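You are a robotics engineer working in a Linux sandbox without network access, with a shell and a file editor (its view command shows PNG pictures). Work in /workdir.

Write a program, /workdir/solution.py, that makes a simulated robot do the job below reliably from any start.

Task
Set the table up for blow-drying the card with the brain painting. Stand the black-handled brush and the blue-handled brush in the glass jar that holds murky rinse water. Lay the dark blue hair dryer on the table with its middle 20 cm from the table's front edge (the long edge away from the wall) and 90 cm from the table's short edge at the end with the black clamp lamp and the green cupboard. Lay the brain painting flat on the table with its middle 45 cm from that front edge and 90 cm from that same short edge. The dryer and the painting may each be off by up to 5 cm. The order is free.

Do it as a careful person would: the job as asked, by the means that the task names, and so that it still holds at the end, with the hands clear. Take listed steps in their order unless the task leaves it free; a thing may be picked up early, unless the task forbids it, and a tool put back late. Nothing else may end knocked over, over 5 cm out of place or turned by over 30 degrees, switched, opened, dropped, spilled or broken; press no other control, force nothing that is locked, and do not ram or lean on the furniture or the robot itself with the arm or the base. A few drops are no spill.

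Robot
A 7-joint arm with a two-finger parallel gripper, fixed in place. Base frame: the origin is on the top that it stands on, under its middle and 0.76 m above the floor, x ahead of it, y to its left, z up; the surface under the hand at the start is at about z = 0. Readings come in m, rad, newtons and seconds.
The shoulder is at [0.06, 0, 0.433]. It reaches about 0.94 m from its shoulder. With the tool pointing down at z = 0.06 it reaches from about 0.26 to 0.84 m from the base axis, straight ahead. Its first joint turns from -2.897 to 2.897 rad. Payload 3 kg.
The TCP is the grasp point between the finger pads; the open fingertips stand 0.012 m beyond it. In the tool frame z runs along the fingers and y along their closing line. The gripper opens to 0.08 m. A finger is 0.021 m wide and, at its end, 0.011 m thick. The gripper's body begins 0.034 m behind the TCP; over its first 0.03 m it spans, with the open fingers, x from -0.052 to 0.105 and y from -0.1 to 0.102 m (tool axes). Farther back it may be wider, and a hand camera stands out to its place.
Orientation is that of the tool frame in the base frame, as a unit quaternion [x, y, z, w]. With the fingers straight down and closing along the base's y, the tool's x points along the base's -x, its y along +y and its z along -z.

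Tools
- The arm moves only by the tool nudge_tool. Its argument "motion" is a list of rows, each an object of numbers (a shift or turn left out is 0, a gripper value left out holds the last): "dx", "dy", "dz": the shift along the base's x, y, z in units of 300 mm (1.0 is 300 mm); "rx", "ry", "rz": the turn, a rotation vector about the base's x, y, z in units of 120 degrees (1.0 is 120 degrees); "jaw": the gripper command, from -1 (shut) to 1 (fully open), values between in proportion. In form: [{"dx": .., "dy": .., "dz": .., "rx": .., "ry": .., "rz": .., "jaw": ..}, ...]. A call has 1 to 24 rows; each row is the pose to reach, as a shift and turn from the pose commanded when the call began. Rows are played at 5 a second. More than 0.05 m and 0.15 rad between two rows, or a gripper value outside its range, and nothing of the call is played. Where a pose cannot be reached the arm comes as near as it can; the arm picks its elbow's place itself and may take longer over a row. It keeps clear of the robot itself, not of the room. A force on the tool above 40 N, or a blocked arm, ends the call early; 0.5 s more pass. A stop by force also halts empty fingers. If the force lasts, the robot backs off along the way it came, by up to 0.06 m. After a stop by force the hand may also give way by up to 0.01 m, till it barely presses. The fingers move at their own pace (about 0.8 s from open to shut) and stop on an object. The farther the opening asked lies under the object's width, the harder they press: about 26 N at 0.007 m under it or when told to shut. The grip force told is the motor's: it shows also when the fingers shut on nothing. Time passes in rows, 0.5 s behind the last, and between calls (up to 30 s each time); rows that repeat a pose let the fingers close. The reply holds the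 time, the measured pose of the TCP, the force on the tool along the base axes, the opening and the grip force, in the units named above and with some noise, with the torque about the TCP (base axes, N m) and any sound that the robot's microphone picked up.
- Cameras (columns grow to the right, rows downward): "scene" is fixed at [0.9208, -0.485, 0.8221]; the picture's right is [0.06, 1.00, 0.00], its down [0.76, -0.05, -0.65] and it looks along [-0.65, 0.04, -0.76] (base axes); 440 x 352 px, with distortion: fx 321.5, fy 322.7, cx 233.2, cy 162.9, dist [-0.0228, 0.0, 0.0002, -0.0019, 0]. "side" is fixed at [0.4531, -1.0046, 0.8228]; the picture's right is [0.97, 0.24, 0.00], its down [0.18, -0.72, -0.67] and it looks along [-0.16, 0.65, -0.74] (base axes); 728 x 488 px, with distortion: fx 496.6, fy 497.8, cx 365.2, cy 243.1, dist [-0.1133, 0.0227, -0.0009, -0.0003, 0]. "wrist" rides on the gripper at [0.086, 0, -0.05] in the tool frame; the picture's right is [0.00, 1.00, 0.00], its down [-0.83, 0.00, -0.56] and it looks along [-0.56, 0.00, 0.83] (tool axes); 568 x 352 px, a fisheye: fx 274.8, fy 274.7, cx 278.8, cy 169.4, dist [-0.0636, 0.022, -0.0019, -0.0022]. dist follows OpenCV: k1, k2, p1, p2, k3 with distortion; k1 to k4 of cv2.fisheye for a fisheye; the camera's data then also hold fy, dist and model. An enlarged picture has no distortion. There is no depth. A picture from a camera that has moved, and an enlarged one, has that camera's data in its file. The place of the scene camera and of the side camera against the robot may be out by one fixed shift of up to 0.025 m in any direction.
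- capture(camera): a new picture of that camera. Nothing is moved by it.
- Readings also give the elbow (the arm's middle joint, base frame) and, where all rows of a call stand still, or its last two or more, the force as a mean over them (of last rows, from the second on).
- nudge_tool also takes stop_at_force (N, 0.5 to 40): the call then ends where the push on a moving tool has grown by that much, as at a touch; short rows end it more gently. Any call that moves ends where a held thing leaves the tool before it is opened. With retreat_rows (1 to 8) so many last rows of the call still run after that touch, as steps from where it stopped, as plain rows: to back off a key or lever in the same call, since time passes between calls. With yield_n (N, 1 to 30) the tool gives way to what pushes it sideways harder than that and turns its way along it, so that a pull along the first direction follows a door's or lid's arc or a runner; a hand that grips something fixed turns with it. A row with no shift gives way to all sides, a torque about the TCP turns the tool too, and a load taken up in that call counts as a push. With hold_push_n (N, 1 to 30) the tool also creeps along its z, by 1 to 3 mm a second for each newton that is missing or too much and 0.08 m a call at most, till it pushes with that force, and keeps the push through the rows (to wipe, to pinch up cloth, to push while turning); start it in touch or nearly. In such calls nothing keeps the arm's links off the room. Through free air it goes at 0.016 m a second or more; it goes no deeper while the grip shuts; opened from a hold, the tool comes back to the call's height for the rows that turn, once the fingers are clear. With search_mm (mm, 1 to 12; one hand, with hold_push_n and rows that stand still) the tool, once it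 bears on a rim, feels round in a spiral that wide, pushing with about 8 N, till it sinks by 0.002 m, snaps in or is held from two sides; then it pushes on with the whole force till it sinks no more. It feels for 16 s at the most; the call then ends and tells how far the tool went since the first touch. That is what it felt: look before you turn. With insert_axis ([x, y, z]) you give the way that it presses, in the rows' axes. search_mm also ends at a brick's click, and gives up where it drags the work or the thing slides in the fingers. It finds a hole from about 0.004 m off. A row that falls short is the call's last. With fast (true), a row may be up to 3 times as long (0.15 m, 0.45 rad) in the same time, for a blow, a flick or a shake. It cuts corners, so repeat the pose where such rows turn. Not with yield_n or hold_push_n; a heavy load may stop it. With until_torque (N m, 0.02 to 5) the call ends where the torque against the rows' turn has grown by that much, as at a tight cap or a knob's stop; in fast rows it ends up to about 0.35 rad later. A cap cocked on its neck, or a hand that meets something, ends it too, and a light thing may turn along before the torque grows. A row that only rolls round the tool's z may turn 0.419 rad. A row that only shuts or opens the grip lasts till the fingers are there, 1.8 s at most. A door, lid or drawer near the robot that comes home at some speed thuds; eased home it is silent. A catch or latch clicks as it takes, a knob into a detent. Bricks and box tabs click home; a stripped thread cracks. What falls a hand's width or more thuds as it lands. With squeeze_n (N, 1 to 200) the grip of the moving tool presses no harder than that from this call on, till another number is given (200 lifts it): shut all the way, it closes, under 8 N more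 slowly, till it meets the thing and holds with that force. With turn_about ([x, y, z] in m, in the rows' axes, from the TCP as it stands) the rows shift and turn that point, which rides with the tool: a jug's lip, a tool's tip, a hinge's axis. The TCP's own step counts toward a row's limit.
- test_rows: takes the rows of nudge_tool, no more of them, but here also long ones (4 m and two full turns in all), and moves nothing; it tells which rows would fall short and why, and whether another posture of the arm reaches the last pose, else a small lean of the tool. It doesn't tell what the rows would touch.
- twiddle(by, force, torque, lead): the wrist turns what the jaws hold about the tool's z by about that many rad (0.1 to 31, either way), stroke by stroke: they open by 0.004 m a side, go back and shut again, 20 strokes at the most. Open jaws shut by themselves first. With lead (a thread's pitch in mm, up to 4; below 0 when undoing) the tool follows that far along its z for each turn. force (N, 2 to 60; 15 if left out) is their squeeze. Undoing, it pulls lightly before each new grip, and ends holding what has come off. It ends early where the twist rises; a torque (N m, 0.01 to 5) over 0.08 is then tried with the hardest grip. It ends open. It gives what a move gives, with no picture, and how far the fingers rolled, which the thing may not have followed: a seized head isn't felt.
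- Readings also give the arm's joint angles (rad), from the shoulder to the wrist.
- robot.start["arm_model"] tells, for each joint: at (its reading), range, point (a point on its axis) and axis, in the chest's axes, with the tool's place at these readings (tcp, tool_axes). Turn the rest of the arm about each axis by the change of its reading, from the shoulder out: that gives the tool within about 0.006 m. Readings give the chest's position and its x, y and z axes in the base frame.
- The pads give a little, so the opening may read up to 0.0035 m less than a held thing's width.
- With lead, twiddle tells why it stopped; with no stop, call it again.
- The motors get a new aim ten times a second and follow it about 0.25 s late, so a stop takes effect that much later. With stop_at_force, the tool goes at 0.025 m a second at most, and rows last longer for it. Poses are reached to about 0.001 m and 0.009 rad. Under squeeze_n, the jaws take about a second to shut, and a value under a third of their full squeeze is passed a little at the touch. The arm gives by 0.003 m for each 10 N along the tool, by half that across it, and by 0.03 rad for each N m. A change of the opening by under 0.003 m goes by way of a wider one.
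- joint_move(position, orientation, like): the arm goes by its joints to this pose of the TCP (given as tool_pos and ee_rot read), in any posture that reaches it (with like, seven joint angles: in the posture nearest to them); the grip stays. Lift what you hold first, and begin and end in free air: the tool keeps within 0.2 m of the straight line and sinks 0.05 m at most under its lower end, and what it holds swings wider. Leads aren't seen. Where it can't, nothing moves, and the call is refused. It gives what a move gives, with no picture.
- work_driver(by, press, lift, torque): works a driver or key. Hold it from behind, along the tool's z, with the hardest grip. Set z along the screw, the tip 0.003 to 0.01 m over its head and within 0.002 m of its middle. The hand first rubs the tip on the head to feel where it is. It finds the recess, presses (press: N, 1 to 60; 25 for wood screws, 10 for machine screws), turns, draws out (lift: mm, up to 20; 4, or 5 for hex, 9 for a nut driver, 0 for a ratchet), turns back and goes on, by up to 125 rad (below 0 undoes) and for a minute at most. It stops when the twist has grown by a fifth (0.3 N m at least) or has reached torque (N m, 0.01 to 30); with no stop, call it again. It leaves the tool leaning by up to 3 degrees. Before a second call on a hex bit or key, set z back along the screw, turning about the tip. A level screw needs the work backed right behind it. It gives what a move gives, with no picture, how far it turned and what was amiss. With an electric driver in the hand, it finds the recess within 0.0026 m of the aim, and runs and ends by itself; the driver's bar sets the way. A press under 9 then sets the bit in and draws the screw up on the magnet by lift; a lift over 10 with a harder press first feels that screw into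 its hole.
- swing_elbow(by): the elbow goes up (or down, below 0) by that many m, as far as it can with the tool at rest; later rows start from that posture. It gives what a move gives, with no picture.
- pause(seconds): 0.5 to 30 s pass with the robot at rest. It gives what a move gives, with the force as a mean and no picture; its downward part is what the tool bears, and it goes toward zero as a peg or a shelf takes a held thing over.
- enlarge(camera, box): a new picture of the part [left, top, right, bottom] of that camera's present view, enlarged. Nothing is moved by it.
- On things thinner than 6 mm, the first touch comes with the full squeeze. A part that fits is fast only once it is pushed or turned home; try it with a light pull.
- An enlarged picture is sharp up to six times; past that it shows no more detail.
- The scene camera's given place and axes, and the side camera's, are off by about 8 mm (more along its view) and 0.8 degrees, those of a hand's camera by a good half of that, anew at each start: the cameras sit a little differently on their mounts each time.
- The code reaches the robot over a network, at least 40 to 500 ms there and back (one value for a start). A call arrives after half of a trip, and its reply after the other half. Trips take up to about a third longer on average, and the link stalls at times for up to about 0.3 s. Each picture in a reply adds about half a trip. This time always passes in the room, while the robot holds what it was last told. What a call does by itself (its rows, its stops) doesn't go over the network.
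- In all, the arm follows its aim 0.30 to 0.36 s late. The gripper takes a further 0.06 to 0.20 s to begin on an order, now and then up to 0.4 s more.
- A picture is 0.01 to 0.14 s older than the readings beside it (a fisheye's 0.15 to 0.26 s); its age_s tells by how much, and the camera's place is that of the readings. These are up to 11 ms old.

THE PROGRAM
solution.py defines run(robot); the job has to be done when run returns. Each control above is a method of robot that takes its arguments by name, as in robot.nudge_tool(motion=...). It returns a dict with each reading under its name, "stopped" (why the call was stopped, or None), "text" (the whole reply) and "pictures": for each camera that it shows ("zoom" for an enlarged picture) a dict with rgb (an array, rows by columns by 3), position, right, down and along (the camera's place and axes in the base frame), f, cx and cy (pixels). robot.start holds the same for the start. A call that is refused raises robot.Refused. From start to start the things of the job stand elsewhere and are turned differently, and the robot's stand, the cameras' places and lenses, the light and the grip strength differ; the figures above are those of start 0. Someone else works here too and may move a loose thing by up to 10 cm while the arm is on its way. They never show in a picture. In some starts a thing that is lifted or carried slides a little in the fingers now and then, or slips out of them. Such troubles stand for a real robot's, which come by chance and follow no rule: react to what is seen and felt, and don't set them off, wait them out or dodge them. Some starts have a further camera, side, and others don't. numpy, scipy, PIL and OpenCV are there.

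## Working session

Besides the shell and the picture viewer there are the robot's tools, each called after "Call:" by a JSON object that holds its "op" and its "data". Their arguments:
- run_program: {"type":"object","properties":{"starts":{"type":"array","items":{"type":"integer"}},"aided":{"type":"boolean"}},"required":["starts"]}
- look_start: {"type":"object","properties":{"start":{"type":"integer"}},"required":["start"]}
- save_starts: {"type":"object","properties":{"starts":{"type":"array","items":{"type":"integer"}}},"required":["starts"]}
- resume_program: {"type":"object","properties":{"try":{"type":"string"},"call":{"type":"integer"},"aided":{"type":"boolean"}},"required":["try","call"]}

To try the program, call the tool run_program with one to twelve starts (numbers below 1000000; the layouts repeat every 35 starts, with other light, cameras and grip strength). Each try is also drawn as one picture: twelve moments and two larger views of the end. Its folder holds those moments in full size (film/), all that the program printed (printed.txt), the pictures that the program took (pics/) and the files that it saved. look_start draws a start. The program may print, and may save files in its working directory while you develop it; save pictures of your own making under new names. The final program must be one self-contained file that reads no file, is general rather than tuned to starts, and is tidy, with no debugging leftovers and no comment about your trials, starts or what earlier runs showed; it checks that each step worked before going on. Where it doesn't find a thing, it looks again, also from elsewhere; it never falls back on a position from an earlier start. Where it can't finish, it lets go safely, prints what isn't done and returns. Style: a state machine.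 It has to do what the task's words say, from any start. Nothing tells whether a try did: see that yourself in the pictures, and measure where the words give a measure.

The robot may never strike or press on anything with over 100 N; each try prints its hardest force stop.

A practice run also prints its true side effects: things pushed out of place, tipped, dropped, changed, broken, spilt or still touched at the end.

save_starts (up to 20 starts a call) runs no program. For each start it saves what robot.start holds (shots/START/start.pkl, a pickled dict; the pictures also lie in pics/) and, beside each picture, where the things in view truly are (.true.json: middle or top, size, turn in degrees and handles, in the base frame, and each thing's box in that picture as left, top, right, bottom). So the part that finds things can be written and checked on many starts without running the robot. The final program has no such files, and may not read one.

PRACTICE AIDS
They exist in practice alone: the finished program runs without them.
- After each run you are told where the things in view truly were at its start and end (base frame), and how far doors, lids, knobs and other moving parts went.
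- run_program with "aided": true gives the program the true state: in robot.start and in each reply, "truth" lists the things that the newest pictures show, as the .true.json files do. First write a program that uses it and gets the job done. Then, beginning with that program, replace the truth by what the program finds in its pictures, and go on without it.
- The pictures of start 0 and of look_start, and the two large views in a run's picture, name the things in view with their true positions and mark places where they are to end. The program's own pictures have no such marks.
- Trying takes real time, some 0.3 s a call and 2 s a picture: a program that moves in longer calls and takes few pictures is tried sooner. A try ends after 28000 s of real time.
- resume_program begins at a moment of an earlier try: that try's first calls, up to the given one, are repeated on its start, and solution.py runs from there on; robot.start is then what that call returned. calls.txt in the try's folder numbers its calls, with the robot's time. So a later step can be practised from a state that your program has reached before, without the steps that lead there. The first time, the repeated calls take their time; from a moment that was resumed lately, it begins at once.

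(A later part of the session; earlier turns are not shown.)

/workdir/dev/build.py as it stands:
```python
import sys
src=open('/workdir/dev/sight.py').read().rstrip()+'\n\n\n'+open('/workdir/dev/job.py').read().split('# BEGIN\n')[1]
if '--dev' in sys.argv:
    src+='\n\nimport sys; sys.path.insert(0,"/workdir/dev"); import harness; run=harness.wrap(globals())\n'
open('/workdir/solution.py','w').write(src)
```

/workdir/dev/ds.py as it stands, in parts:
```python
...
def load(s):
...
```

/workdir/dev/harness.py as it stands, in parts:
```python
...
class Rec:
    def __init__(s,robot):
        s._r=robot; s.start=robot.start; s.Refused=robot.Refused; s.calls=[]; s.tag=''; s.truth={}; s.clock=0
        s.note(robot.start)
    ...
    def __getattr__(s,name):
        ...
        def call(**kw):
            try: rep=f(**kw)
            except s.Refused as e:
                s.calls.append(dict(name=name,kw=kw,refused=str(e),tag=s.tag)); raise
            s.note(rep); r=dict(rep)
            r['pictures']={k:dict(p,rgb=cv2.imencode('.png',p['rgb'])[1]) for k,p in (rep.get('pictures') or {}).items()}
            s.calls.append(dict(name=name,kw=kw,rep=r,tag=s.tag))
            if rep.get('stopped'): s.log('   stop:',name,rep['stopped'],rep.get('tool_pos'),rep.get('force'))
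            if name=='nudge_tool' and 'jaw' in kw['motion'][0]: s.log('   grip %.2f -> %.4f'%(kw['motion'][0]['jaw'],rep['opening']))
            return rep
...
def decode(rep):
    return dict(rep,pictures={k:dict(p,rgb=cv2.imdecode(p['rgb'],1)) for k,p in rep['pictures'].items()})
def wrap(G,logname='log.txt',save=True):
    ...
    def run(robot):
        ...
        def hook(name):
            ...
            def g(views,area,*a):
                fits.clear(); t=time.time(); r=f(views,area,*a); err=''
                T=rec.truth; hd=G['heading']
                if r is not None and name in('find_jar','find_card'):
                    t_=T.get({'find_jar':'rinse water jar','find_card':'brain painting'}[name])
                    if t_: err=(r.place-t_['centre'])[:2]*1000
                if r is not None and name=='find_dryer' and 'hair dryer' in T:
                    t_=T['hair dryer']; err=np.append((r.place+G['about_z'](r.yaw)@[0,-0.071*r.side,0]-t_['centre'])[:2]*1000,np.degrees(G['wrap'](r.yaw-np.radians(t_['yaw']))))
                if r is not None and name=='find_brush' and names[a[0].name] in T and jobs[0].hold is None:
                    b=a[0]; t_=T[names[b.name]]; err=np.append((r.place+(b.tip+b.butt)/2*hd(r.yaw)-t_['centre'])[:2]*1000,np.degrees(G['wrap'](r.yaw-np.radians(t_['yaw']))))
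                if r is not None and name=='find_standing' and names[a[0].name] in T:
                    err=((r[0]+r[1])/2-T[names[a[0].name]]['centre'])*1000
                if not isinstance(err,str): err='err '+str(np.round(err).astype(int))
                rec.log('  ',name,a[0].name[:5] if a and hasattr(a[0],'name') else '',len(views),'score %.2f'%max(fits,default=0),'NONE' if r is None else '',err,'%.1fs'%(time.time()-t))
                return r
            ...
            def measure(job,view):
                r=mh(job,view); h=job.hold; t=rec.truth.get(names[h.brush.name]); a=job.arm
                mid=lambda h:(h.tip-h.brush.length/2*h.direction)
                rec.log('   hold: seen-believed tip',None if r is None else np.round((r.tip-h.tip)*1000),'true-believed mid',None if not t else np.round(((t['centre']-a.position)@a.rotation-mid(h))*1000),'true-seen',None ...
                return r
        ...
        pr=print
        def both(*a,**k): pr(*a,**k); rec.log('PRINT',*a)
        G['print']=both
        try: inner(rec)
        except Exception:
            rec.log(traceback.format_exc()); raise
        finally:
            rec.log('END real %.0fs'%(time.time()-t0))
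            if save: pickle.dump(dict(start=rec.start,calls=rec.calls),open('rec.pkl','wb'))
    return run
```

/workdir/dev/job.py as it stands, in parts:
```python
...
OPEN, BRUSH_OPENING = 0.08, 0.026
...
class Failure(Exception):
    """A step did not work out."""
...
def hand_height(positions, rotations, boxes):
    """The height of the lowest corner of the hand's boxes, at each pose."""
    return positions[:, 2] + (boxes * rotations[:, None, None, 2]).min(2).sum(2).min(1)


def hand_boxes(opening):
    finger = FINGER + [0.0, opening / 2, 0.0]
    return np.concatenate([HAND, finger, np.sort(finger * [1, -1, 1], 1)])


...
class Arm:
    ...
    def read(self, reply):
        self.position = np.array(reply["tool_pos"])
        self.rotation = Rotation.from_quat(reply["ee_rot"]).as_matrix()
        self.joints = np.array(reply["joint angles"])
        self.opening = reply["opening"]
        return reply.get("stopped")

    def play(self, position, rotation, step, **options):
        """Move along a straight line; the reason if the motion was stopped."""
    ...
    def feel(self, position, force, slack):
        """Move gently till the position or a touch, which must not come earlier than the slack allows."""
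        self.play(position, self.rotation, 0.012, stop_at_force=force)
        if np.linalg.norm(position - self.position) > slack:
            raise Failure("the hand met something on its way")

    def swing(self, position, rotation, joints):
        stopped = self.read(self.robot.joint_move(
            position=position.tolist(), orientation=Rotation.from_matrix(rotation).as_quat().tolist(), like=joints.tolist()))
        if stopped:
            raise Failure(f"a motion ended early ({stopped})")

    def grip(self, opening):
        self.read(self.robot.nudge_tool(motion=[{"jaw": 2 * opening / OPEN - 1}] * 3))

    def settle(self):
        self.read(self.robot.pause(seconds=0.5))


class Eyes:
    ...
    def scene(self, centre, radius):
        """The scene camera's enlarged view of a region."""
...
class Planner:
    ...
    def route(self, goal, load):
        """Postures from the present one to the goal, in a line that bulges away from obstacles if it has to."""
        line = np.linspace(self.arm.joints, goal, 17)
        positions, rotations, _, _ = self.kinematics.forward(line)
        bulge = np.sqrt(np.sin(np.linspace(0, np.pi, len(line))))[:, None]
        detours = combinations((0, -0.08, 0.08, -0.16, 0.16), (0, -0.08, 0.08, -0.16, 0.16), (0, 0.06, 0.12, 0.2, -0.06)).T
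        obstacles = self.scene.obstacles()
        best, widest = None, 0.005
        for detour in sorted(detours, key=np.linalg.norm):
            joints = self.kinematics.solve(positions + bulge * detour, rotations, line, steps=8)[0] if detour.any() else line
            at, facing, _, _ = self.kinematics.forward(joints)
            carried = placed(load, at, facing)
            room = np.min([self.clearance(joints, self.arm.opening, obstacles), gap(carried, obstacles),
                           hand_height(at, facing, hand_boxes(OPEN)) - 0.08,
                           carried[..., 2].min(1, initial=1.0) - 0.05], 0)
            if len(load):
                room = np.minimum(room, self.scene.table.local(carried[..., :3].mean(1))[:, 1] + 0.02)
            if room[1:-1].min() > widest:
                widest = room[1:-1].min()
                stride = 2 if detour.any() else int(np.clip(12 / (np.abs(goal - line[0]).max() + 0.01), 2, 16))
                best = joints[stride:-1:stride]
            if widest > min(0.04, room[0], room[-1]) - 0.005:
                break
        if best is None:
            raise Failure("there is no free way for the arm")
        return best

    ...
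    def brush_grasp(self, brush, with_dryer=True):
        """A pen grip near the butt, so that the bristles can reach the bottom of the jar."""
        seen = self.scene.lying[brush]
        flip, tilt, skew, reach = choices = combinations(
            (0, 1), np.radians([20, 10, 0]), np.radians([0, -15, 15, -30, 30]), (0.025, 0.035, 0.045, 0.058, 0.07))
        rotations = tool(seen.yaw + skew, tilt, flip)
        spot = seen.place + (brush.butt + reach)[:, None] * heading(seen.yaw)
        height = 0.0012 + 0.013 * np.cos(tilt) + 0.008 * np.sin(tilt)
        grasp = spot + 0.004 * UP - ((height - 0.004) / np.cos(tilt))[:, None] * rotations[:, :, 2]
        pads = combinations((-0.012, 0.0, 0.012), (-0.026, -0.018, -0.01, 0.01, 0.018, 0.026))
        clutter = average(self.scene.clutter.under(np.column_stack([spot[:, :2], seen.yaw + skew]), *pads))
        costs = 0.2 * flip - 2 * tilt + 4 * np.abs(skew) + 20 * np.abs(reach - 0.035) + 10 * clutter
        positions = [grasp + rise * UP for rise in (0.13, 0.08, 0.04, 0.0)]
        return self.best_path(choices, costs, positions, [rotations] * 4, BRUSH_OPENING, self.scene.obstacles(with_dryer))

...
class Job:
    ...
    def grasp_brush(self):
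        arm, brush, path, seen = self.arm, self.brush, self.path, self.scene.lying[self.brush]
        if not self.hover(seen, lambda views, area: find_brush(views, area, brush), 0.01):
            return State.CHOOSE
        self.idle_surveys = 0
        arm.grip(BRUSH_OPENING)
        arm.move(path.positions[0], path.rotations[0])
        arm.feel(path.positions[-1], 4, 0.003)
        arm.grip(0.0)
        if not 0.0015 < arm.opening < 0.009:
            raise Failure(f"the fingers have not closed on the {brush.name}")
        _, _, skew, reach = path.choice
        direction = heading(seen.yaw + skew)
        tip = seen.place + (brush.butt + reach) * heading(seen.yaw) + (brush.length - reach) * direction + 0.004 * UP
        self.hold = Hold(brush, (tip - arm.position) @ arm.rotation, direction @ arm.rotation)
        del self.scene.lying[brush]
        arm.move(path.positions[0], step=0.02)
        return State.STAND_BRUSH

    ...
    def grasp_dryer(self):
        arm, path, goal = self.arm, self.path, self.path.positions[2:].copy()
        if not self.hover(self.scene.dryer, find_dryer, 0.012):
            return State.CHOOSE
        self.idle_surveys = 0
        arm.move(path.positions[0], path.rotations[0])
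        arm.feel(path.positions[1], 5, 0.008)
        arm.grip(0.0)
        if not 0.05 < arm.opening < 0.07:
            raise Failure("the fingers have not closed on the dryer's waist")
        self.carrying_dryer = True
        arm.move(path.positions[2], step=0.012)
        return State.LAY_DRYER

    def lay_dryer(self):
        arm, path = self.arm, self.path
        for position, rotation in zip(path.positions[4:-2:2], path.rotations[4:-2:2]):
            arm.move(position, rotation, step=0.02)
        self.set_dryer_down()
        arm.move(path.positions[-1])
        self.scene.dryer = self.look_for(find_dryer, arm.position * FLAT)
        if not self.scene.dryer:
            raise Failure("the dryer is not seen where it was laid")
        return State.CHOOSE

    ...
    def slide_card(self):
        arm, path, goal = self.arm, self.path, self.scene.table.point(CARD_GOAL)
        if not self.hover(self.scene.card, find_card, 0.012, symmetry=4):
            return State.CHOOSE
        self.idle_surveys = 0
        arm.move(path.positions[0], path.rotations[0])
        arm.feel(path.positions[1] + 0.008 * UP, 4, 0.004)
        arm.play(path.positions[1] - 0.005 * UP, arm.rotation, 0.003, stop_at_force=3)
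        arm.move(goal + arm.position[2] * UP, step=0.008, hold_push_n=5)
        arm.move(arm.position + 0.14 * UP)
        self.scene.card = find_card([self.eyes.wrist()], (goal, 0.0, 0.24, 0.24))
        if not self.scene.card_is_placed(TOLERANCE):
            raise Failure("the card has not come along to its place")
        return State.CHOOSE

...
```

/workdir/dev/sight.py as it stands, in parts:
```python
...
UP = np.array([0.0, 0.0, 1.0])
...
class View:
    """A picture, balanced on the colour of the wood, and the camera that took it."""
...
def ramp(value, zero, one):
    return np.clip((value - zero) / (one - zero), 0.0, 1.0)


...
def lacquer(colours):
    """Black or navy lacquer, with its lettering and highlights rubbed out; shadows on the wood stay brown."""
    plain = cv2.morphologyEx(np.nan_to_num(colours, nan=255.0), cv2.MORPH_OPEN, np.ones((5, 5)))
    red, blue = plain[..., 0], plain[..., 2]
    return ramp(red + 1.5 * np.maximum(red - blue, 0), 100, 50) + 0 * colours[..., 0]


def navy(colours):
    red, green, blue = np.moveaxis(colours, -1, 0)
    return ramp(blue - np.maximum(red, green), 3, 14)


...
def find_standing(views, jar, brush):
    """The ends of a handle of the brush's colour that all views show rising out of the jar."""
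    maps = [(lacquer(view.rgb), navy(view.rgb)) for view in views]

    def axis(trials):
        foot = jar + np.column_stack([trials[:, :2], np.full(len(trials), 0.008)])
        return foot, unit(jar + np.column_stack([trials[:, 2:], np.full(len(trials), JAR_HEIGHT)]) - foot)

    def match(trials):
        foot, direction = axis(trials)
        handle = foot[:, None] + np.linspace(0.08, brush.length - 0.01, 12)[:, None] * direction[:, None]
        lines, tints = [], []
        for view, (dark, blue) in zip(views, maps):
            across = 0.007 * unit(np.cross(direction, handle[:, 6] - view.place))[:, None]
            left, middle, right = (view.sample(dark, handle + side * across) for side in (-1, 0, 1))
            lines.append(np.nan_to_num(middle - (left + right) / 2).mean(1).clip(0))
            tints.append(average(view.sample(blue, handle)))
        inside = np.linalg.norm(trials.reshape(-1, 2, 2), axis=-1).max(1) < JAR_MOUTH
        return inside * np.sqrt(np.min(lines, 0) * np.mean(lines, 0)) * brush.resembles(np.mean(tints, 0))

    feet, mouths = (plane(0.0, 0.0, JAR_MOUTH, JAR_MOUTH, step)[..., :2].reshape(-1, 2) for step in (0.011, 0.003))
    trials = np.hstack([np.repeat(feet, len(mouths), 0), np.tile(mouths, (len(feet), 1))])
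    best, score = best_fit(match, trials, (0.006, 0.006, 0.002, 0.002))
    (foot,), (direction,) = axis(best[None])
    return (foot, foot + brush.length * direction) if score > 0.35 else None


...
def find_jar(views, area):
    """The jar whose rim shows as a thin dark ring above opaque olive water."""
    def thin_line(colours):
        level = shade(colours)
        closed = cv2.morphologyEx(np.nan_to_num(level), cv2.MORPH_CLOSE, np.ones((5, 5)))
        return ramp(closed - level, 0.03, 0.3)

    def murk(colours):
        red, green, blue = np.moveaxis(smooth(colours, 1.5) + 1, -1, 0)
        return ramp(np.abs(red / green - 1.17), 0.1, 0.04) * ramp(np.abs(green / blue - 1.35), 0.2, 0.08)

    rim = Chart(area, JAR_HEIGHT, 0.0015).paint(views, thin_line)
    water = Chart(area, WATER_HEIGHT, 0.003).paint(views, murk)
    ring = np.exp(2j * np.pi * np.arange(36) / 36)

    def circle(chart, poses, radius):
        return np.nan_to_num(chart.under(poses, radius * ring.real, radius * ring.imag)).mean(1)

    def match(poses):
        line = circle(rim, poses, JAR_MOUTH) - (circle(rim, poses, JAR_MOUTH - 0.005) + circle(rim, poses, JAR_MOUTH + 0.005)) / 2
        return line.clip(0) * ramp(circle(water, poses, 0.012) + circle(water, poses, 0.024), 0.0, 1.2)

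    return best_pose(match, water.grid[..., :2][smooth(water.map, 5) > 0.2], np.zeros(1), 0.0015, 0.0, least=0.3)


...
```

View /workdir/tmp/a.png

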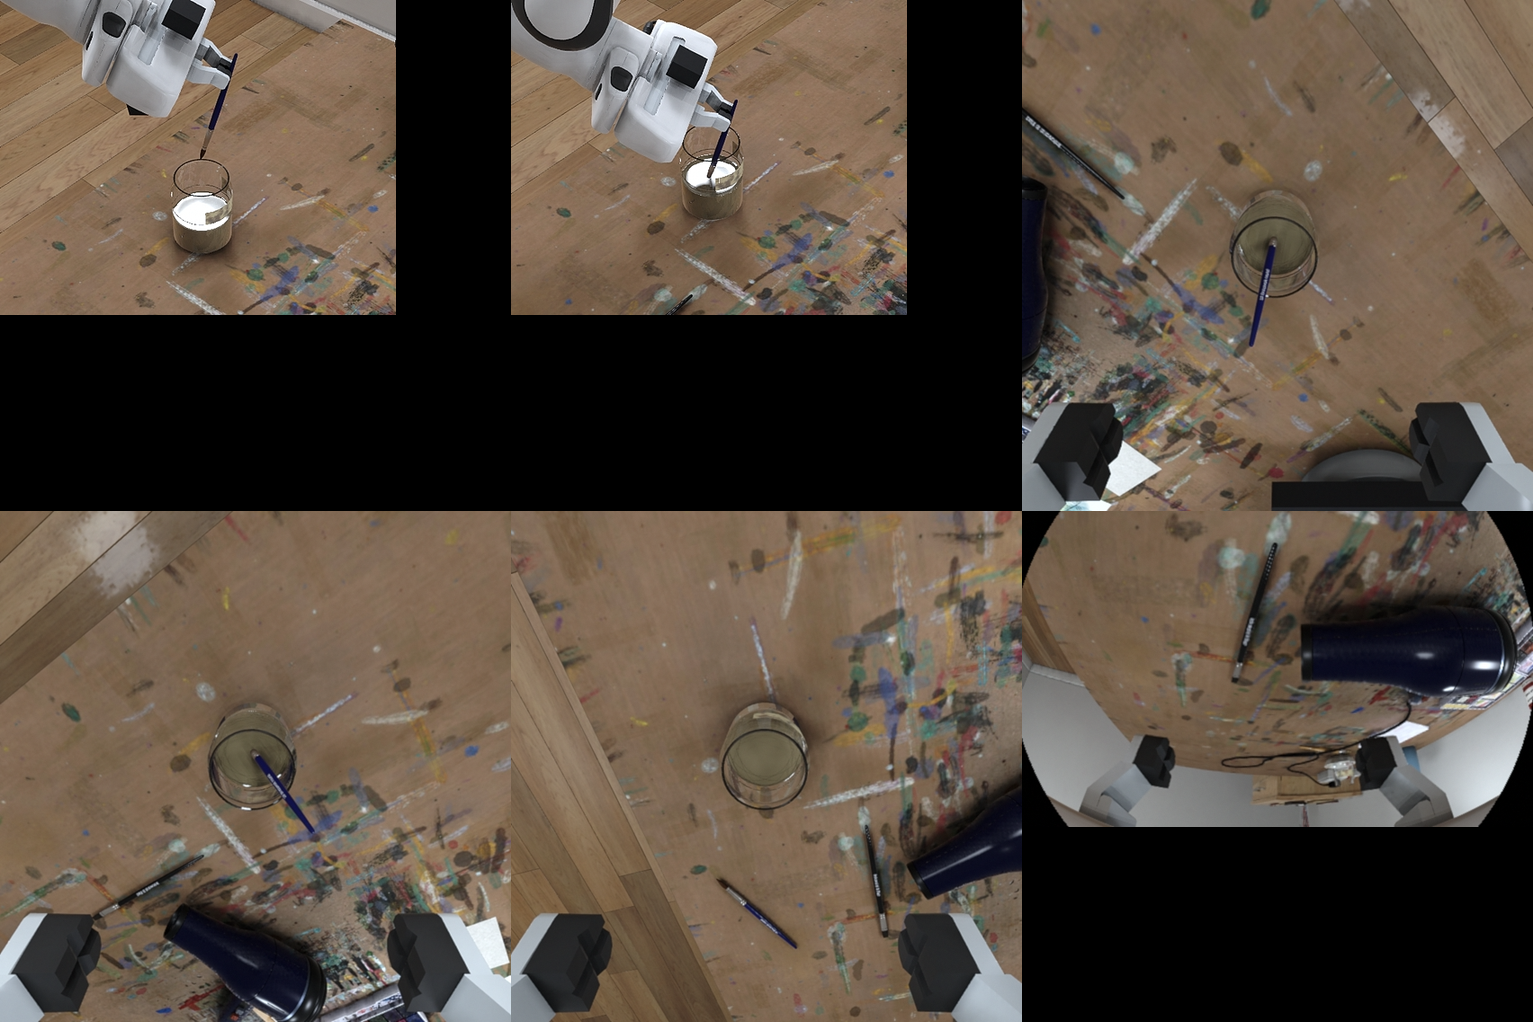

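```bash
cd /workdir; cat > dev/calls.py <<'E'
import sys,pickle,numpy as np
d=pickle.load(open(sys.argv[1]+'/rec.pkl','rb')); prev=0
for i,c in enumerate(d['calls'],1):
    r=c.get('rep',{}); 
    if int(sys.argv[2])<=i<=int(sys.argv[3]):
        kw={k:(len(v) if k=='motion' else v) for k,v in c['kw'].items() if k not in('position','orientation','like')}
        print(i,c['name'][:7],kw,'dt %.1f'%(r.get('clock',prev)-prev),r.get('tool_pos',''),r.get('force',''),r.get('opening',''),(r.get('stopped') or c.get('refused') or '')[:60], r.get('joint angles','') if len(sys.argv)>4 else '')
    prev=r.get('clock',prev)
E
python3 dev/calls.py runs/010_start0 73 113
```

```text
73 capture {'camera': 'wrist'} dt 0.0     
74 nudge_t {'motion': 3} dt 3.0 [0.3046, -0.6905, 0.1457] [0.1, 0.9, -0.2] 0.0256  
75 nudge_t {'motion': 3} dt 1.4 [0.3053, -0.6917, 0.1457] [0.0, -0.6, -0.2] 0.0256  
76 nudge_t {'motion': 13, 'stop_at_force': 4} dt 6.5 [0.3061, -0.6923, 0.0144] [0.1, -0.1, 0.5] 0.0256  
77 nudge_t {'motion': 3} dt 1.8 [0.3061, -0.6923, 0.0144] [0.5, -0.3, 0.7] 0.0047  
78 nudge_t {'motion': 9} dt 2.7 [0.3052, -0.6922, 0.1463] [0.4, -0.6, -0.5] 0.0047  
79 joint_m {} dt 2.0 [0.27, -0.6651, 0.1868] [-0.4, -0.8, -0.6] 0.0047  
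80 joint_m {} dt 1.4 [0.2398, -0.6346, 0.206] [-0.3, -0.1, -0.7] 0.0047  
81 joint_m {} dt 1.4 [0.2156, -0.6015, 0.2242] [-0.4, -0.1, 0.6] 0.0047  
82 joint_m {} dt 1.4 [0.1949, -0.5675, 0.2406] [1.0, 0.2, 0.6] 0.0047  
83 joint_m {} dt 1.4 [0.1774, -0.5317, 0.2551] [-0.1, 0.3, 0.6] 0.0047  
84 joint_m {} dt 1.3 [0.1645, -0.4965, 0.2683] [-1.0, 0.2, -0.1] 0.0047  
85 joint_m {} dt 1.4 [0.1538, -0.4617, 0.2795] [0.1, 0.6, 0.3] 0.0047  
86 joint_m {} dt 1.5 [0.1459, -0.4285, 0.2685] [0.1, 0.0, 0.3] 0.0047  
87 pause {'seconds': 0.5} dt 1.2 [0.146, -0.4287, 0.2686] [0.7, -0.1, -0.2] 0.0047  
88 enlarge {'camera': 'scene', 'box': [161, 49, 286, 174]} dt 0.0     
89 nudge_t {'motion': 12, 'stop_at_force': 3} dt 6.6 [0.1441, -0.4394, 0.1511] [0.5, 0.3, 0.0] 0.0047  
90 pause {'seconds': 0.5} dt 1.2 [0.1441, -0.4393, 0.1511] [-0.8, -0.3, -0.2] 0.0047  
91 enlarge {'camera': 'scene', 'box': [164, 65, 284, 186]} dt 0.0     
92 nudge_t {'motion': 3} dt 2.7 [0.1442, -0.4393, 0.1511] [-0.2, -0.1, -0.1] 0.0255  
93 nudge_t {'motion': 9} dt 2.6 [0.1209, -0.5195, 0.1901] [0.8, 0.0, -1.2] 0.0255  
94 nudge_t {'motion': 4} dt 1.7 [0.1208, -0.5191, 0.2398] [0.0, 0.1, 0.5] 0.0255  
95 nudge_t {'motion': 3} dt 1.8 [0.1209, -0.519, 0.2396] [-0.1, 0.2, -0.5] 0.0799  
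96 joint_m {} dt 2.3 [0.1251, -0.5229, 0.2544] [0.0, -0.1, 0.0] 0.0799  
97 joint_m {} dt 2.0 [0.1335, -0.4958, 0.3018] [-1.0, 0.6, 0.4] 0.0799  
98 joint_m {} dt 1.3 [0.1394, -0.479, 0.3176] [0.1, -0.3, -0.7] 0.0799  
99 pause {'seconds': 0.5} dt 1.2 [0.1394, -0.4791, 0.3174] [0.0, -0.1, -0.4] 0.0799  
100 enlarge {'camera': 'wrist', 'box': [127, 18, 429, 293]} dt 0.0     
101 joint_m {} dt 2.6 [0.1303, -0.4701, 0.3163] [0.1, 0.3, -1.1] 0.0799  
102 joint_m {} dt 1.9 [0.1173, -0.4605, 0.3168] [-0.3, -0.1, 0.2] 0.0799  
103 joint_m {} dt 1.3 [0.1136, -0.458, 0.3175] [0.4, -0.6, -0.2] 0.0799  
104 pause {'seconds': 0.5} dt 1.2 [0.1135, -0.458, 0.3174] [-0.1, 0.1, 0.2] 0.0799  
105 enlarge {'camera': 'wrist', 'box': [127, 18, 429, 293]} dt 0.0     
106 joint_m {} dt 4.8 [0.3114, -0.4972, 0.1461] [-0.8, 0.1, -0.3] 0.0799  
107 pause {'seconds': 0.5} dt 1.3 [0.3115, -0.4971, 0.1461] [-1.2, -1.2, -0.1] 0.0799  
108 capture {'camera': 'wrist'} dt 0.0     
109 nudge_t {'motion': 3} dt 2.8 [0.3115, -0.4971, 0.146] [0.1, 0.3, -0.7] 0.0262  
110 nudge_t {'motion': 3} dt 1.4 [0.3111, -0.4982, 0.1461] [-0.7, 0.2, 0.7] 0.0262  
111 nudge_t {'motion': 13, 'stop_at_force': 4} dt 6.4 [0.3117, -0.498, 0.0169] [0.6, 0.5, 0.7] 0.0262  
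112 nudge_t {'motion': 3} dt 1.9 [0.3123, -0.4991, 0.019] [-0.5, 0.0, 6.2] 0.0  
113 nudge_t {'motion': 3} dt 2.2 [0.3124, -0.4989, 0.0192] [-1.3, 0.3, 0.6] 0.0259  
```

```bash
cd /workdir; python3 - <<'E'
s=open('dev/harness.py').read()
s=s.replace("s.truth={}; s.clock=0","s.truth={}; s.clock=0; s.notes=[]; s.pics={}")
s=s.replace("            s.calls.append(dict(name=name,kw=kw,rep=r,tag=s.tag))\n","            for k,p in (rep.get('pictures') or {}).items(): s.pics[id(p)]=(len(s.calls),k,p)\n            s.calls.append(dict(name=name,kw=kw,rep=r,tag=s.tag))\n")
s=s.replace("                T=rec.truth; hd=G['heading']\n","""                T=rec.truth; hd=G['heading']
                plain=lambda x:x.name if hasattr(x,'blue') else x
                rec.notes.append(dict(name=name,tag=rec.tag,call=len(rec.calls),area=area,args=[plain(x) for x in a],truth=dict(T),hand=(jobs[0].arm.position,jobs[0].arm.rotation),held=jobs[0].hold is not None,
                    views=[(rec.pics[id(v.lens)][:2],v.place,v.axes,cv2.imencode('.png',np.isnan(v.rgb[...,0]).astype('u1'))[1]) for v in views if id(v.lens) in rec.pics]))
""")
s=s.replace("pickle.dump(dict(start=rec.start,calls=rec.calls),","pickle.dump(dict(start=rec.start,calls=rec.calls,notes=rec.notes),")
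s=s.replace("                r=mh(job,view); h=job.hold;","                rec.notes.append(dict(name='hold',call=len(rec.calls),truth=dict(rec.truth),hand=(job.arm.position,job.arm.rotation),hold=(job.hold.brush.name,job.hold.tip,job.hold.direction),jar=job.scene.jar.place,views=[(rec.pics[id(view.lens)][:2],view.place,view.axes,None)]))\n                r=mh(job,view); h=job.hold;")
s+='''
def dataset(pattern,name):
    """yields (run, note, views)"""
    import glob,sight
    for f in sorted(glob.glob('/workdir/runs/'+pattern+'/rec.pkl')):
        d=pickle.load(open(f,'rb'))
        for n in d.get('notes',[]):
            if n['name']!=name: continue
            vs=[]
            for (i,k),place,axes,mask in n['views']:
                v=sight.View(decode(d['calls'][i]['rep'])['pictures'][k]); v.place,v.axes=place,axes
                if mask is not None: v.rgb[cv2.imdecode(mask,0)>0]=np.nan
                vs.append(v)
            yield f.split('/')[-2],n,vs
'''
open('dev/harness.py','w').write(s)

s=open('dev/sight.py').read()
s=s.replace("maps = [(lacquer(view.rgb), navy(view.rgb)) for view in views]","maps = [(lacquer(view.rgb), cv2.dilate(np.nan_to_num(navy(view.rgb)), np.ones((5, 5)))) for view in views]")
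s=s.replace("lines.append(np.nan_to_num(middle - (left + right) / 2).mean(1).clip(0))","lines.append(np.nan_to_num(middle - (left + right) / 2).reshape(-1, 3, 4).mean(2).clip(0).prod(1) ** (1 / 3))")
s=s.replace('''        return ramp(np.abs(red / green - 1.17), 0.1, 0.04) * ramp(np.abs(green / blue - 1.35), 0.2, 0.08)
''','''        olive = ramp(np.abs(red / green - 1.17), 0.1, 0.04) * ramp(np.abs(green / blue - 1.35), 0.2, 0.08)
        return np.maximum(olive, ramp(blue, 160, 200))
''').replace("as a thin dark ring above opaque olive water.","as a thin dark ring above opaque olive water, which may glare.")
open('dev/sight.py','w').write(s)

s=open('dev/job.py').read()
s=s.replace("stride = 2 if detour.any() else int(np.clip(12 / (np.abs(goal - line[0]).max() + 0.01), 2, 16))","stride = int(np.clip(14 / (np.abs(goal - line[0]).max() + 0.01), 2, 4 if detour.any() else 16))")
s=s.replace("hand_height(at, facing, hand_boxes(OPEN)) - 0.08","hand_height(at, facing, hand_boxes(OPEN)) - 0.06")
s=s.replace("np.radians([20, 10, 0]), np.radians([0, -15, 15, -30, 30]), (0.025, 0.035, 0.045, 0.058, 0.07))","np.radians([10, 18, 0]), np.radians([0, -15, 15, -30, 30]), (0.028, 0.036, 0.045, 0.056, 0.07))")
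s=s.replace("height = 0.0012 + 0.013 * np.cos(tilt)","height = 0.013 * np.cos(tilt)")
s=s.replace("costs = 0.2 * flip - 2 * tilt + 4 * np.abs(skew) + 20 * np.abs(reach - 0.035) + 10 * clutter","costs = 3 * np.abs(tilt - np.radians(10)) + 4 * np.abs(skew) + 40 * np.abs(reach - 0.24 * brush.length) + 10 * clutter")
s=s.replace('''        arm.feel(path.positions[-1], 4, 0.003)
        arm.grip(0.0)''','''        arm.touch_down(path.positions[-1])
        arm.grip(0.0)''')
s=s.replace('''        arm.feel(path.positions[1] + 0.008 * UP, 4, 0.004)
        arm.play(path.positions[1] - 0.005 * UP, arm.rotation, 0.003, stop_at_force=3)
''','''        arm.touch_down(path.positions[1])
''')
s=s.replace('''    def swing(self, position, rotation, joints):''','''    def touch_down(self, position):
        """Set the fingertips on the table, which they should meet at the position."""
        self.feel(position + 0.007 * UP, 4, 0.004)
        self.play(position - 0.005 * UP, self.rotation, 0.002, stop_at_force=3)
        if self.position[2] > position[2] + 0.003:
            raise Failure("something lies under the fingertips")

    def swing(self, position, rotation, joints):''')
s=s.replace('''        self.opening = reply["opening"]
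        return''','''        self.opening = reply["opening"]
        self.at_rest = False
        return''')
s=s.replace('''        self.read(self.robot.pause(seconds=0.5))
''','''        if not self.at_rest:
            self.read(self.robot.pause(seconds=0.5))
        self.at_rest = True
''')
s=s.replace("        arm, path, goal = self.arm, self.path, self.path.positions[2:].copy()\n","        arm, path = self.arm, self.path\n")
open('dev/job.py','w').write(s)
E
python3 dev/build.py --dev
```

```text
(no output)
```

Call:
{"op": "run_program", "data": {"starts": [0,2,5,7], "aided": true}}

```text
start 0: the program ran to its end; ended at 425 s after 234 calls; force stops 1, the hardest at 40 N; side effects: none; picture: runs/011_start0/film.png
truly, at the start (base frame, m): flat brush middle [0.368, -0.552, 0.004], turned -45.0 degrees; rinse water jar middle [0.14, -0.453, 0.053], turned -116.0 degrees; round brush middle [0.255, -0.674, 0.004], turned 161.0 degrees; hair dryer middle [0.492, -0.438, 0.046], turned 66.0 degrees; work table front strip top [0.265, -0.654, 0.0], turned -45.0 degrees; brain painting middle [0.553, -0.32, 0.001]; paint-stained table middle top [0.438, -0.368, 0.0], turned -45.0 degrees
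truly, at the end (base frame, m): flat brush middle [0.15, -0.437, 0.089], turned -100.0 degrees; rinse water jar middle [0.14, -0.453, 0.053], turned -116.0 degrees; round brush middle [0.14, -0.442, 0.076], turned -102.0 degrees; hair dryer middle [0.397, -0.664, 0.046], turned 37.0 degrees; work table front strip top [0.265, -0.654, 0.0], turned -45.0 degrees; brain painting middle [0.567, -0.494, 0.001]; paint-stained table middle top [0.438, -0.368, 0.0], turned -45.0 degrees; dryer filter lid middle [0.445, -0.54, 0.047], turned to -0.0 degrees (shut 0.0, open 110.0)
truly, parts that move: cool shot button slides from 0 (shut) to 4 (open) mm: -0 at the start, -0 to -0 on the way, -0 at the end; dryer speed switch slides from 0 (shut) to 16 (open) mm: -0 at the start, -0 to -0 on the way, -0 at the end; dryer filter lid turns from 0 (shut) to 110 (open) degrees: -0 at the start, -0 to -0 on the way, -0 at the end; dryer heat switch slides from 0 (shut) to 16 (open) mm: 16 at the start, 16 to 16 on the way, 16 at the end; white lamp head turns from -25 (shut) to 40 (open) degrees: -0 at the start, -0 to -0 on the way, -0 at the end; black lamp head turns from -25 (shut) to 40 (open) degrees: -0 at the start, -0 to -0 on the way, -0 at the end
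GRASP_BRUSH: the fingers have not closed on the black-handled brush
Done.

start 2: the program ran to its end; ended at 469 s after 280 calls; force stops 0; side effects: none; picture: runs/011_start2/film.png
truly, at the start (base frame, m): flat brush middle [0.41, 0.226, 0.004], turned 45.0 degrees; rinse water jar middle [0.285, -0.196, 0.053], turned 21.0 degrees; round brush middle [0.709, 0.219, 0.004], turned -135.0 degrees; hair dryer middle [0.281, 0.302, 0.046], turned 48.0 degrees; work table front strip top [0.513, 0.124, 0.0], turned 45.0 degrees; brain painting middle [0.179, 0.412, 0.001]; paint-stained table middle top [0.226, 0.297, 0.0], turned 45.0 degrees; dryer filter lid middle [0.303, 0.433, 0.047], turned to -0.0 degrees (shut 0.0, open 110.0); cool shot button middle [0.293, 0.334, 0.031], slid to -0.0 (shut 0.0, open 0.004); black lamp head middle [-0.102, 0.301, 0.422], turned to -0.0 degrees (shut -25.0, open 40.0); viridian paint pan middle [0.086, 0.482, 0.008], turned 47.0 degrees; lamp black paint pan middle [0.053, 0.447, 0.008], turned 47.0 degrees; olive green paint pan middle [0.103, 0.5, 0.008], turned 47.0 degrees; burnt sienna paint pan middle [0.037, 0.429, 0.008], turned 47.0 degrees; yellow ochre paint pan middle [0.12, 0.518, 0.008], turned 47.0 degrees; sap green paint pan middle [0.02, 0.411, 0.008], turned 47.0 degrees
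truly, at the end (base frame, m): flat brush middle [0.266, -0.207, 0.088], turned 13.0 degrees; rinse water jar middle [0.282, -0.198, 0.053], turned 25.0 degrees; round brush middle [0.272, -0.196, 0.076], turned 12.0 degrees; hair dryer middle [0.533, 0.239, 0.046], turned 100.0 degrees; work table front strip top [0.513, 0.124, 0.0], turned 45.0 degrees; brain painting middle [0.351, 0.424, 0.001]; paint-stained table middle top [0.226, 0.297, 0.0], turned 45.0 degrees; black lamp head middle [-0.102, 0.301, 0.422], turned to -0.0 degrees (shut -25.0, open 40.0); sap green paint pan middle [0.02, 0.411, 0.008], turned 47.0 degrees; dryer filter lid middle [0.443, 0.338, 0.047], turned to -0.0 degrees (shut 0.0, open 110.0); burnt sienna paint pan middle [0.037, 0.429, 0.008], turned 47.0 degrees; violet paint pan middle [0.003, 0.392, 0.008], turned 47.0 degrees; speckled paint box middle [0.023, 0.42, 0.009], turned 47.0 degrees; lamp black paint pan middle [0.053, 0.447, 0.008], turned 47.0 degrees; indigo paint pan middle [-0.013, 0.374, 0.008], turned 47.0 degrees; viridian paint pan middle [0.086, 0.482, 0.008], turned 47.0 degrees
truly, parts that move: dryer filter lid turns from 0 (shut) to 110 (open) degrees: -0 at the start, -0 to -0 on the way, -0 at the end; cool shot button slides from 0 (shut) to 4 (open) mm: -0 at the start, -0 to -0 on the way, -0 at the end; black lamp head turns from -25 (shut) to 40 (open) degrees: -0 at the start, -0 to -0 on the way, -0 at the end; white lamp head turns from -25 (shut) to 40 (open) degrees: -0 at the start, -0 to -0 on the way, -0 at the end; dryer heat switch slides from 0 (shut) to 16 (open) mm: 16 at the start, 16 to 16 on the way, 16 at the end; dryer speed switch slides from 0 (shut) to 16 (open) mm: -0 at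 the start, -0 to -0 on the way, -0 at the end
STAND_BRUSH: the black-handled brush is not seen standing in the jar
Done.

start 5: the program ran to its end; ended at 477 s after 300 calls; force stops 0; side effects: none; picture: runs/011_start5/film.png
truly, at the start (base frame, m): flat brush middle [0.308, -0.404, 0.004], turned 180.0 degrees; rinse water jar middle [-0.001, -0.356, 0.053], turned -135.0 degrees; round brush middle [0.446, -0.72, 0.004], turned 95.0 degrees; hair dryer middle [0.578, -0.512, 0.047], turned 176.0 degrees; work table front strip top [0.265, -0.654, 0.0], turned -45.0 degrees; brain painting middle [0.553, -0.32, 0.001]; paint-stained table middle top [0.439, -0.368, 0.0], turned -45.0 degrees; dryer filter lid middle [0.461, -0.575, 0.047], turned to -0.0 degrees (shut 0.0, open 110.0); dryer heat switch middle [0.522, -0.475, 0.041], slid to 0.016 (shut 0.0, open 0.016); dryer speed switch middle [0.525, -0.495, 0.045], slid to -0.0 (shut 0.0, open 0.016); black lamp head middle [0.442, -0.039, 0.422], turned to -0.0 degrees (shut -25.0, open 40.0); cool shot button middle [0.546, -0.523, 0.031], slid to -0.0 (shut 0.0, open 0.004)
truly, at the end (base frame, m): flat brush middle [0.016, -0.351, 0.086], turned -157.0 degrees; rinse water jar middle [-0.001, -0.356, 0.053], turned -135.0 degrees; round brush middle [0.446, -0.72, 0.004], turned 95.0 degrees; hair dryer middle [0.578, -0.512, 0.047], turned 176.0 degrees; work table front strip top [0.265, -0.654, 0.0], turned -45.0 degrees; brain painting middle [0.553, -0.32, 0.001]; paint-stained table middle top [0.439, -0.368, 0.0], turned -45.0 degrees
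truly, parts that move: dryer filter lid turns from 0 (shut) to 110 (open) degrees: -0 at the start, -0 to -0 on the way, -0 at the end; dryer heat switch slides from 0 (shut) to 16 (open) mm: 16 at the start, 16 to 16 on the way, 16 at the end; dryer speed switch slides from 0 (shut) to 16 (open) mm: -0 at the start, -0 to -0 on the way, -0 at the end; black lamp head turns from -25 (shut) to 40 (open) degrees: -0 at the start, -0 to -0 on the way, -0 at the end; cool shot button slides from 0 (shut) to 4 (open) mm: -0 at the start, -0 to -0 on the way, -0 at the end; white lamp head turns from -25 (shut) to 40 (open) degrees: -0 at the start, -0 to -0 on the way, -0 at the end
GRASP_BRUSH: the fingers have not closed on the black-handled brush
GRASP_BRUSH: a motion ended early (stopped in row 9: the held thing left the tool; the commanded pose is now the measured one)
Not done: the blue-handled brush does not stand in the jar; the hair dryer is not at its place; the brain painting is not at its place

start 7: the program ran to its end; ended at 425 s after 243 calls; force stops 0; side effects: none; picture: runs/011_start7/film.png
truly, at the start (base frame, m): flat brush middle [0.299, -0.382, 0.004], turned -179.0 degrees; rinse water jar middle [0.011, -0.429, 0.053], turned -6.0 degrees; round brush middle [0.245, -0.624, 0.004], turned 79.0 degrees; hair dryer middle [0.561, -0.725, 0.046], turned 49.0 degrees; work table front strip top [0.265, -0.654, 0.0], turned -45.0 degrees; brain painting middle [0.553, -0.32, 0.001]; paint-stained table middle top [0.439, -0.368, 0.0], turned -45.0 degrees; black lamp head middle [0.442, -0.039, 0.422], turned to -0.0 degrees (shut -25.0, open 40.0); indigo paint pan middle [0.516, -0.128, 0.008], turned -43.0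 degrees; violet paint pan middle [0.534, -0.144, 0.008], turned -43.0 degrees; sap green paint pan middle [0.552, -0.161, 0.008], turned -43.0 degrees; burnt sienna paint pan middle [0.57, -0.178, 0.008], turned -43.0 degrees; speckled paint box middle [0.561, -0.165, 0.009], turned -43.0 degrees; lamp black paint pan middle [0.588, -0.195, 0.008], turned -43.0 degrees; blank card middle [0.392, -0.074, 0.0]; cobalt blue paint pan middle [0.54, -0.102, 0.008], turned -43.0 degrees
truly, at the end (base frame, m): flat brush middle [0.011, -0.41, 0.088], turned -59.0 degrees; rinse water jar middle [0.011, -0.429, 0.053], turned -6.0 degrees; round brush middle [0.002, -0.422, 0.076], turned -72.0 degrees; hair dryer middle [0.404, -0.666, 0.046], turned 37.0 degrees; work table front strip top [0.265, -0.654, 0.0], turned -45.0 degrees; brain painting middle [0.566, -0.5, 0.001]; paint-stained table middle top [0.439, -0.368, 0.0], turned -45.0 degrees
truly, parts that move: black lamp head turns from -25 (shut) to 40 (open) degrees: -0 at the start, -0 to -0 on the way, -0 at the end; dryer filter lid turns from 0 (shut) to 110 (open) degrees: -0 at the start, -0 to -0 on the way, -0 at the end; cool shot button slides from 0 (shut) to 4 (open) mm: -0 at the start, -0 to -0 on the way, -0 at the end; dryer speed switch slides from 0 (shut) to 16 (open) mm: -0 at the start, -0 to -0 on the way, -0 at the end; dryer heat switch slides from 0 (shut) to 16 (open) mm: 16 at the start, 16 to 16 on the way, 16 at the end; white lamp head turns from -25 (shut) to 40 (open) degrees: -0 at the start, -0 to -0 on the way, -0 at the end
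GRASP_BRUSH: something lies under the fingertips
Done.
```

```bash
cd /workdir; grep -hE "PRINT|hold:|table err|END|stop:|grip -1|standing" runs/011_*/log.txt | cut -c1-170
```

```text
[ 25    35]    table err [-0. -0.] yaw -0.10
[ 61    88]    find_standing blue- 2 score 0.00 NONE  1.6s
[ 61    88]    find_standing black 2 score 0.27 NONE  1.5s
[ 69   117]    stop: nudge_tool stopped in row 6: the force on the tool changed by as much as was asked; the commanded pose now lies on the row's line, as far along as th
[ 70   119]    grip -1.00 -> 0.0049
[ 77   130]    hold: seen-believed tip None true-believed mid [ 2. -0. -0.] true-seen None open 0.0049
[ 80   138]    hold: seen-believed tip None true-believed mid [ 2. -1.  1.] true-seen None open 0.0049
[ 92   159]    find_standing blue- 2 score 0.92  err [-5 -5 -1] 1.7s
[ 92   159]    find_standing black 2 score 0.10 NONE  1.5s
[ 99   178]    stop: nudge_tool stopped in row 7: the force on the tool passed its limit at 40 N (the readings are from after the stop); the commanded pose is now the mea
[100   180]    grip -1.00 -> 0.0002
[100   180] PRINT GRASP_BRUSH: the fingers have not closed on the black-handled brush
[139   240]    find_standing blue- 2 score 0.90  err [-2  0  2] 0.8s
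[139   240]    find_standing black 2 score 0.24 NONE  1.0s
[147   266]    stop: nudge_tool stopped in row 7: the force on the tool changed by as much as was asked; the commanded pose now lies on the row's line, as far along as th
[148   268]    grip -1.00 -> 0.0043
[154   278]    hold: seen-believed tip None true-believed mid [-2.  0.  1.] true-seen None open 0.0043
[157   286]    hold: seen-believed tip None true-believed mid [-3. -0.  1.] true-seen None open 0.0043
[170   308]    find_standing blue- 2 score 0.64  err [ 8 11 14] 0.8s
[170   308]    find_standing black 2 score 0.61  err [-1  9  8] 0.8s
[176   326]    grip -1.00 -> 0.0642
[181   338]    stop: nudge_tool stopped in row 7: the force on the tool changed by as much as was asked; the commanded pose now lies on the row's line, as far along as th
[193   362]    stop: nudge_tool stopped in row 7: the force on the tool changed by as much as was asked; the commanded pose now lies on the row's line, as far along as th
[234   425]    find_standing blue- 2 score 0.63  err [5 8 5] 0.7s
[234   425]    find_standing black 2 score 0.57  err [0 2 0] 0.7s
[234   425] PRINT Done.
[234   425] END real 417s
[ 25    33]    table err [-3.  2.] yaw -0.08
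[ 53    70]    find_standing blue- 2 score 0.00 NONE  0.5s
[ 53    70]    find_standing black 2 score 0.00 NONE  0.8s
[ 61    99]    stop: nudge_tool stopped in row 6: the force on the tool changed by as much as was asked; the commanded pose now lies on the row's line, as far along as th
[ 62   101]    grip -1.00 -> 0.0047
[ 69   114]    hold: seen-believed tip None true-believed mid [1. 0. 0.] true-seen None open 0.0047
[ 72   121]    hold: seen-believed tip None true-believed mid [ 1. -1.  0.] true-seen None open 0.0047
[ 86   143]    find_standing blue- 2 score 0.99  err [0 1 1] 1.7s
[ 86   143]    find_standing black 2 score 0.00 NONE  0.8s
[ 94   163]    stop: nudge_tool stopped in row 6: the force on the tool changed by as much as was asked; the commanded pose now lies on the row's line, as far along as th
[ 95   165]    grip -1.00 -> 0.0051
[102   178]    hold: seen-believed tip None true-believed mid [ 254. -330.  -17.] true-seen None open 0.0051
[105   185]    hold: seen-believed tip None true-believed mid [ 143. -331.  -55.] true-seen None open 0.0051
[119   206]    find_standing blue- 2 score 0.99  err [-4  0  1] 0.9s
[119   206]    find_standing black 2 score 0.32 NONE  0.8s
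[119   206] PRINT STAND_BRUSH: the black-handled brush is not seen standing in the jar
[151   249]    find_standing blue- 2 score 1.00  err [ 0  1 16] 0.8s
[151   249]    find_standing black 2 score 0.99  err [-158 -295  100] 0.6s
[157   266]    stop: nudge_tool stopped in row 16: the force on the tool changed by as much as was asked; the commanded pose now lies on the row's line, as far along as t
[158   268]    grip -1.00 -> 0.0663
[163   284]    stop: nudge_tool stopped in row 7: the force on the tool changed by as much as was asked; the commanded pose now lies on the row's line, as far along as th
[176   309]    grip -1.00 -> 0.0643
[194   343]    stop: nudge_tool stopped in row 6: the force on the tool changed by as much as was asked; the commanded pose now lies on the row's line, as far along as th
[229   390]    find_standing blue- 2 score 1.00  err [ 3  3 16] 0.9s
[229   390]    find_standing black 2 score 0.00 NONE  0.7s
[237   413]    stop: nudge_tool stopped in row 7: the force on the tool changed by as much as was asked; the commanded pose now lies on the row's line, as far along as th
[238   415]    grip -1.00 -> 0.0049
[243   423]    hold: seen-believed tip None true-believed mid [ 3.  1. -0.] true-seen None open 0.0049
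[246   429]    hold: seen-believed tip None true-believed mid [ 3.  1. -0.] true-seen None open 0.0049
[258   446]    find_standing blue- 2 score 0.68  err [5 1 8] 0.8s
[258   446]    find_standing black 2 score 0.55  err [-9 -1  5] 0.9s
[280   469] PRINT Done.
[280   469] END real 541s
[ 25    32]    table err [0. 2.] yaw 0.07
[ 62    82]    find_standing blue- 2 score 0.00 NONE  0.7s
[ 62    82]    find_standing black 2 score 0.00 NONE  0.8s
[ 70   111]    stop: nudge_tool stopped in row 6: the force on the tool changed by as much as was asked; the commanded pose now lies on the row's line, as far along as th
[ 71   112]    grip -1.00 -> 0.0002
[ 71   112] PRINT GRASP_BRUSH: the fingers have not closed on the black-handled brush
[107   160]    find_standing blue- 2 score 0.00 NONE  1.7s
[107   160]    find_standing black 2 score 0.00 NONE  1.0s
[115   190]    stop: nudge_tool stopped in row 6: the force on the tool changed by as much as was asked; the commanded pose now lies on the row's line, as far along as th
[116   192]    grip -1.00 -> 0.0048
[117   194]    stop: nudge_tool stopped in row 9: the held thing left the tool; the commanded pose is now the measured one [0.3934, -0.325, 0.1377] [-0.3, -0.1, 0.2]
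[117   194] PRINT GRASP_BRUSH: a motion ended early (stopped in row 9: the held thing left the tool; the commanded pose is now the measured one)
[153   241]    find_standing blue- 2 score 0.00 NONE  1.0s
[153   241]    find_standing black 2 score 0.00 NONE  0.9s
[161   271]    stop: nudge_tool stopped in row 7: the force on the tool changed by as much as was asked; the commanded pose now lies on the row's line, as far along as th
[162   272]    grip -1.00 -> 0.0049
[169   283]    hold: seen-believed tip None true-believed mid [1. 1. 0.] true-seen None open 0.0049
[172   291]    hold: seen-believed tip None true-believed mid [3. 1. 1.] true-seen None open 0.0048
[186   313]    find_standing blue- 2 score 0.00 NONE  0.9s
[186   313]    find_standing black 2 score 0.93  err [2 0 3] 0.9s
[224   367]    find_standing blue- 2 score 0.00 NONE  0.8s
[224   367]    find_standing black 2 score 1.00  err [-1 -1  4] 0.9s
[266   425]    find_standing blue- 2 score 0.00 NONE  0.6s
[266   425]    find_standing black 2 score 1.00  err [0 0 3] 0.9s
[300   477]    find_standing blue- 2 score 0.00 NONE  0.9s
[300   477]    find_standing black 2 score 1.00  err [2 0 3] 0.9s
[300   477] PRINT Not done: the blue-handled brush does not stand in the jar; the hair dryer is not at its place; the brain painting is not at its place
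[300   477] END real 460s
[ 26    36]    table err [4. 0.] yaw -0.08
[ 63    88]    find_standing blue- 2 score 0.00 NONE  1.4s
[ 63    88]    find_standing black 2 score 0.00 NONE  1.5s
[ 71   115]    stop: nudge_tool stopped in row 3: the force on the tool changed by as much as was asked; the commanded pose now lies on the row's line, as far along as th
[ 71   115] PRINT GRASP_BRUSH: something lies under the fingertips
[111   174]    find_standing blue- 2 score 0.00 NONE  0.9s
[111   174]    find_standing black 2 score 0.00 NONE  0.9s
[119   202]    stop: nudge_tool stopped in row 6: the force on the tool changed by as much as was asked; the commanded pose now lies on the row's line, as far along as th
[120   204]    grip -1.00 -> 0.0055
[129   219]    hold: seen-believed tip None true-believed mid [ 2. -1. -0.] true-seen None open 0.0055
[132   227]    hold: seen-believed tip None true-believed mid [ 3. -1. -1.] true-seen None open 0.0055
[145   248]    find_standing blue- 2 score 0.96  err [ 0 -5  2] 1.0s
[145   248]    find_standing black 2 score 0.00 NONE  1.0s
[153   268]    stop: nudge_tool stopped in row 7: the force on the tool changed by as much as was asked; the commanded pose now lies on the row's line, as far along as th
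[154   270]    grip -1.00 -> 0.0051
[161   282]    hold: seen-believed tip None true-believed mid [ 4. -0.  1.] true-seen None open 0.0047
[164   290]    hold: seen-believed tip None true-believed mid [ 3. -0.  1.] true-seen None open 0.0047
[177   312]    find_standing blue- 2 score 0.73  err [-2  1  4] 0.7s
[177   312]    find_standing black 2 score 0.69  err [0 4 5] 0.7s
[187   334]    grip -1.00 -> 0.0628
[192   344]    stop: nudge_tool stopped in row 7: the force on the tool changed by as much as was asked; the commanded pose now lies on the row's line, as far along as th
[205   371]    stop: nudge_tool stopped in row 7: the force on the tool changed by as much as was asked; the commanded pose now lies on the row's line, as far along as th
[243   425]    find_standing blue- 2 score 0.73  err [-2  5  5] 0.9s
[243   425]    find_standing black 2 score 0.69  err [0 4 3] 0.8s
[243   425] PRINT Done.
[243   425] END real 410s
```

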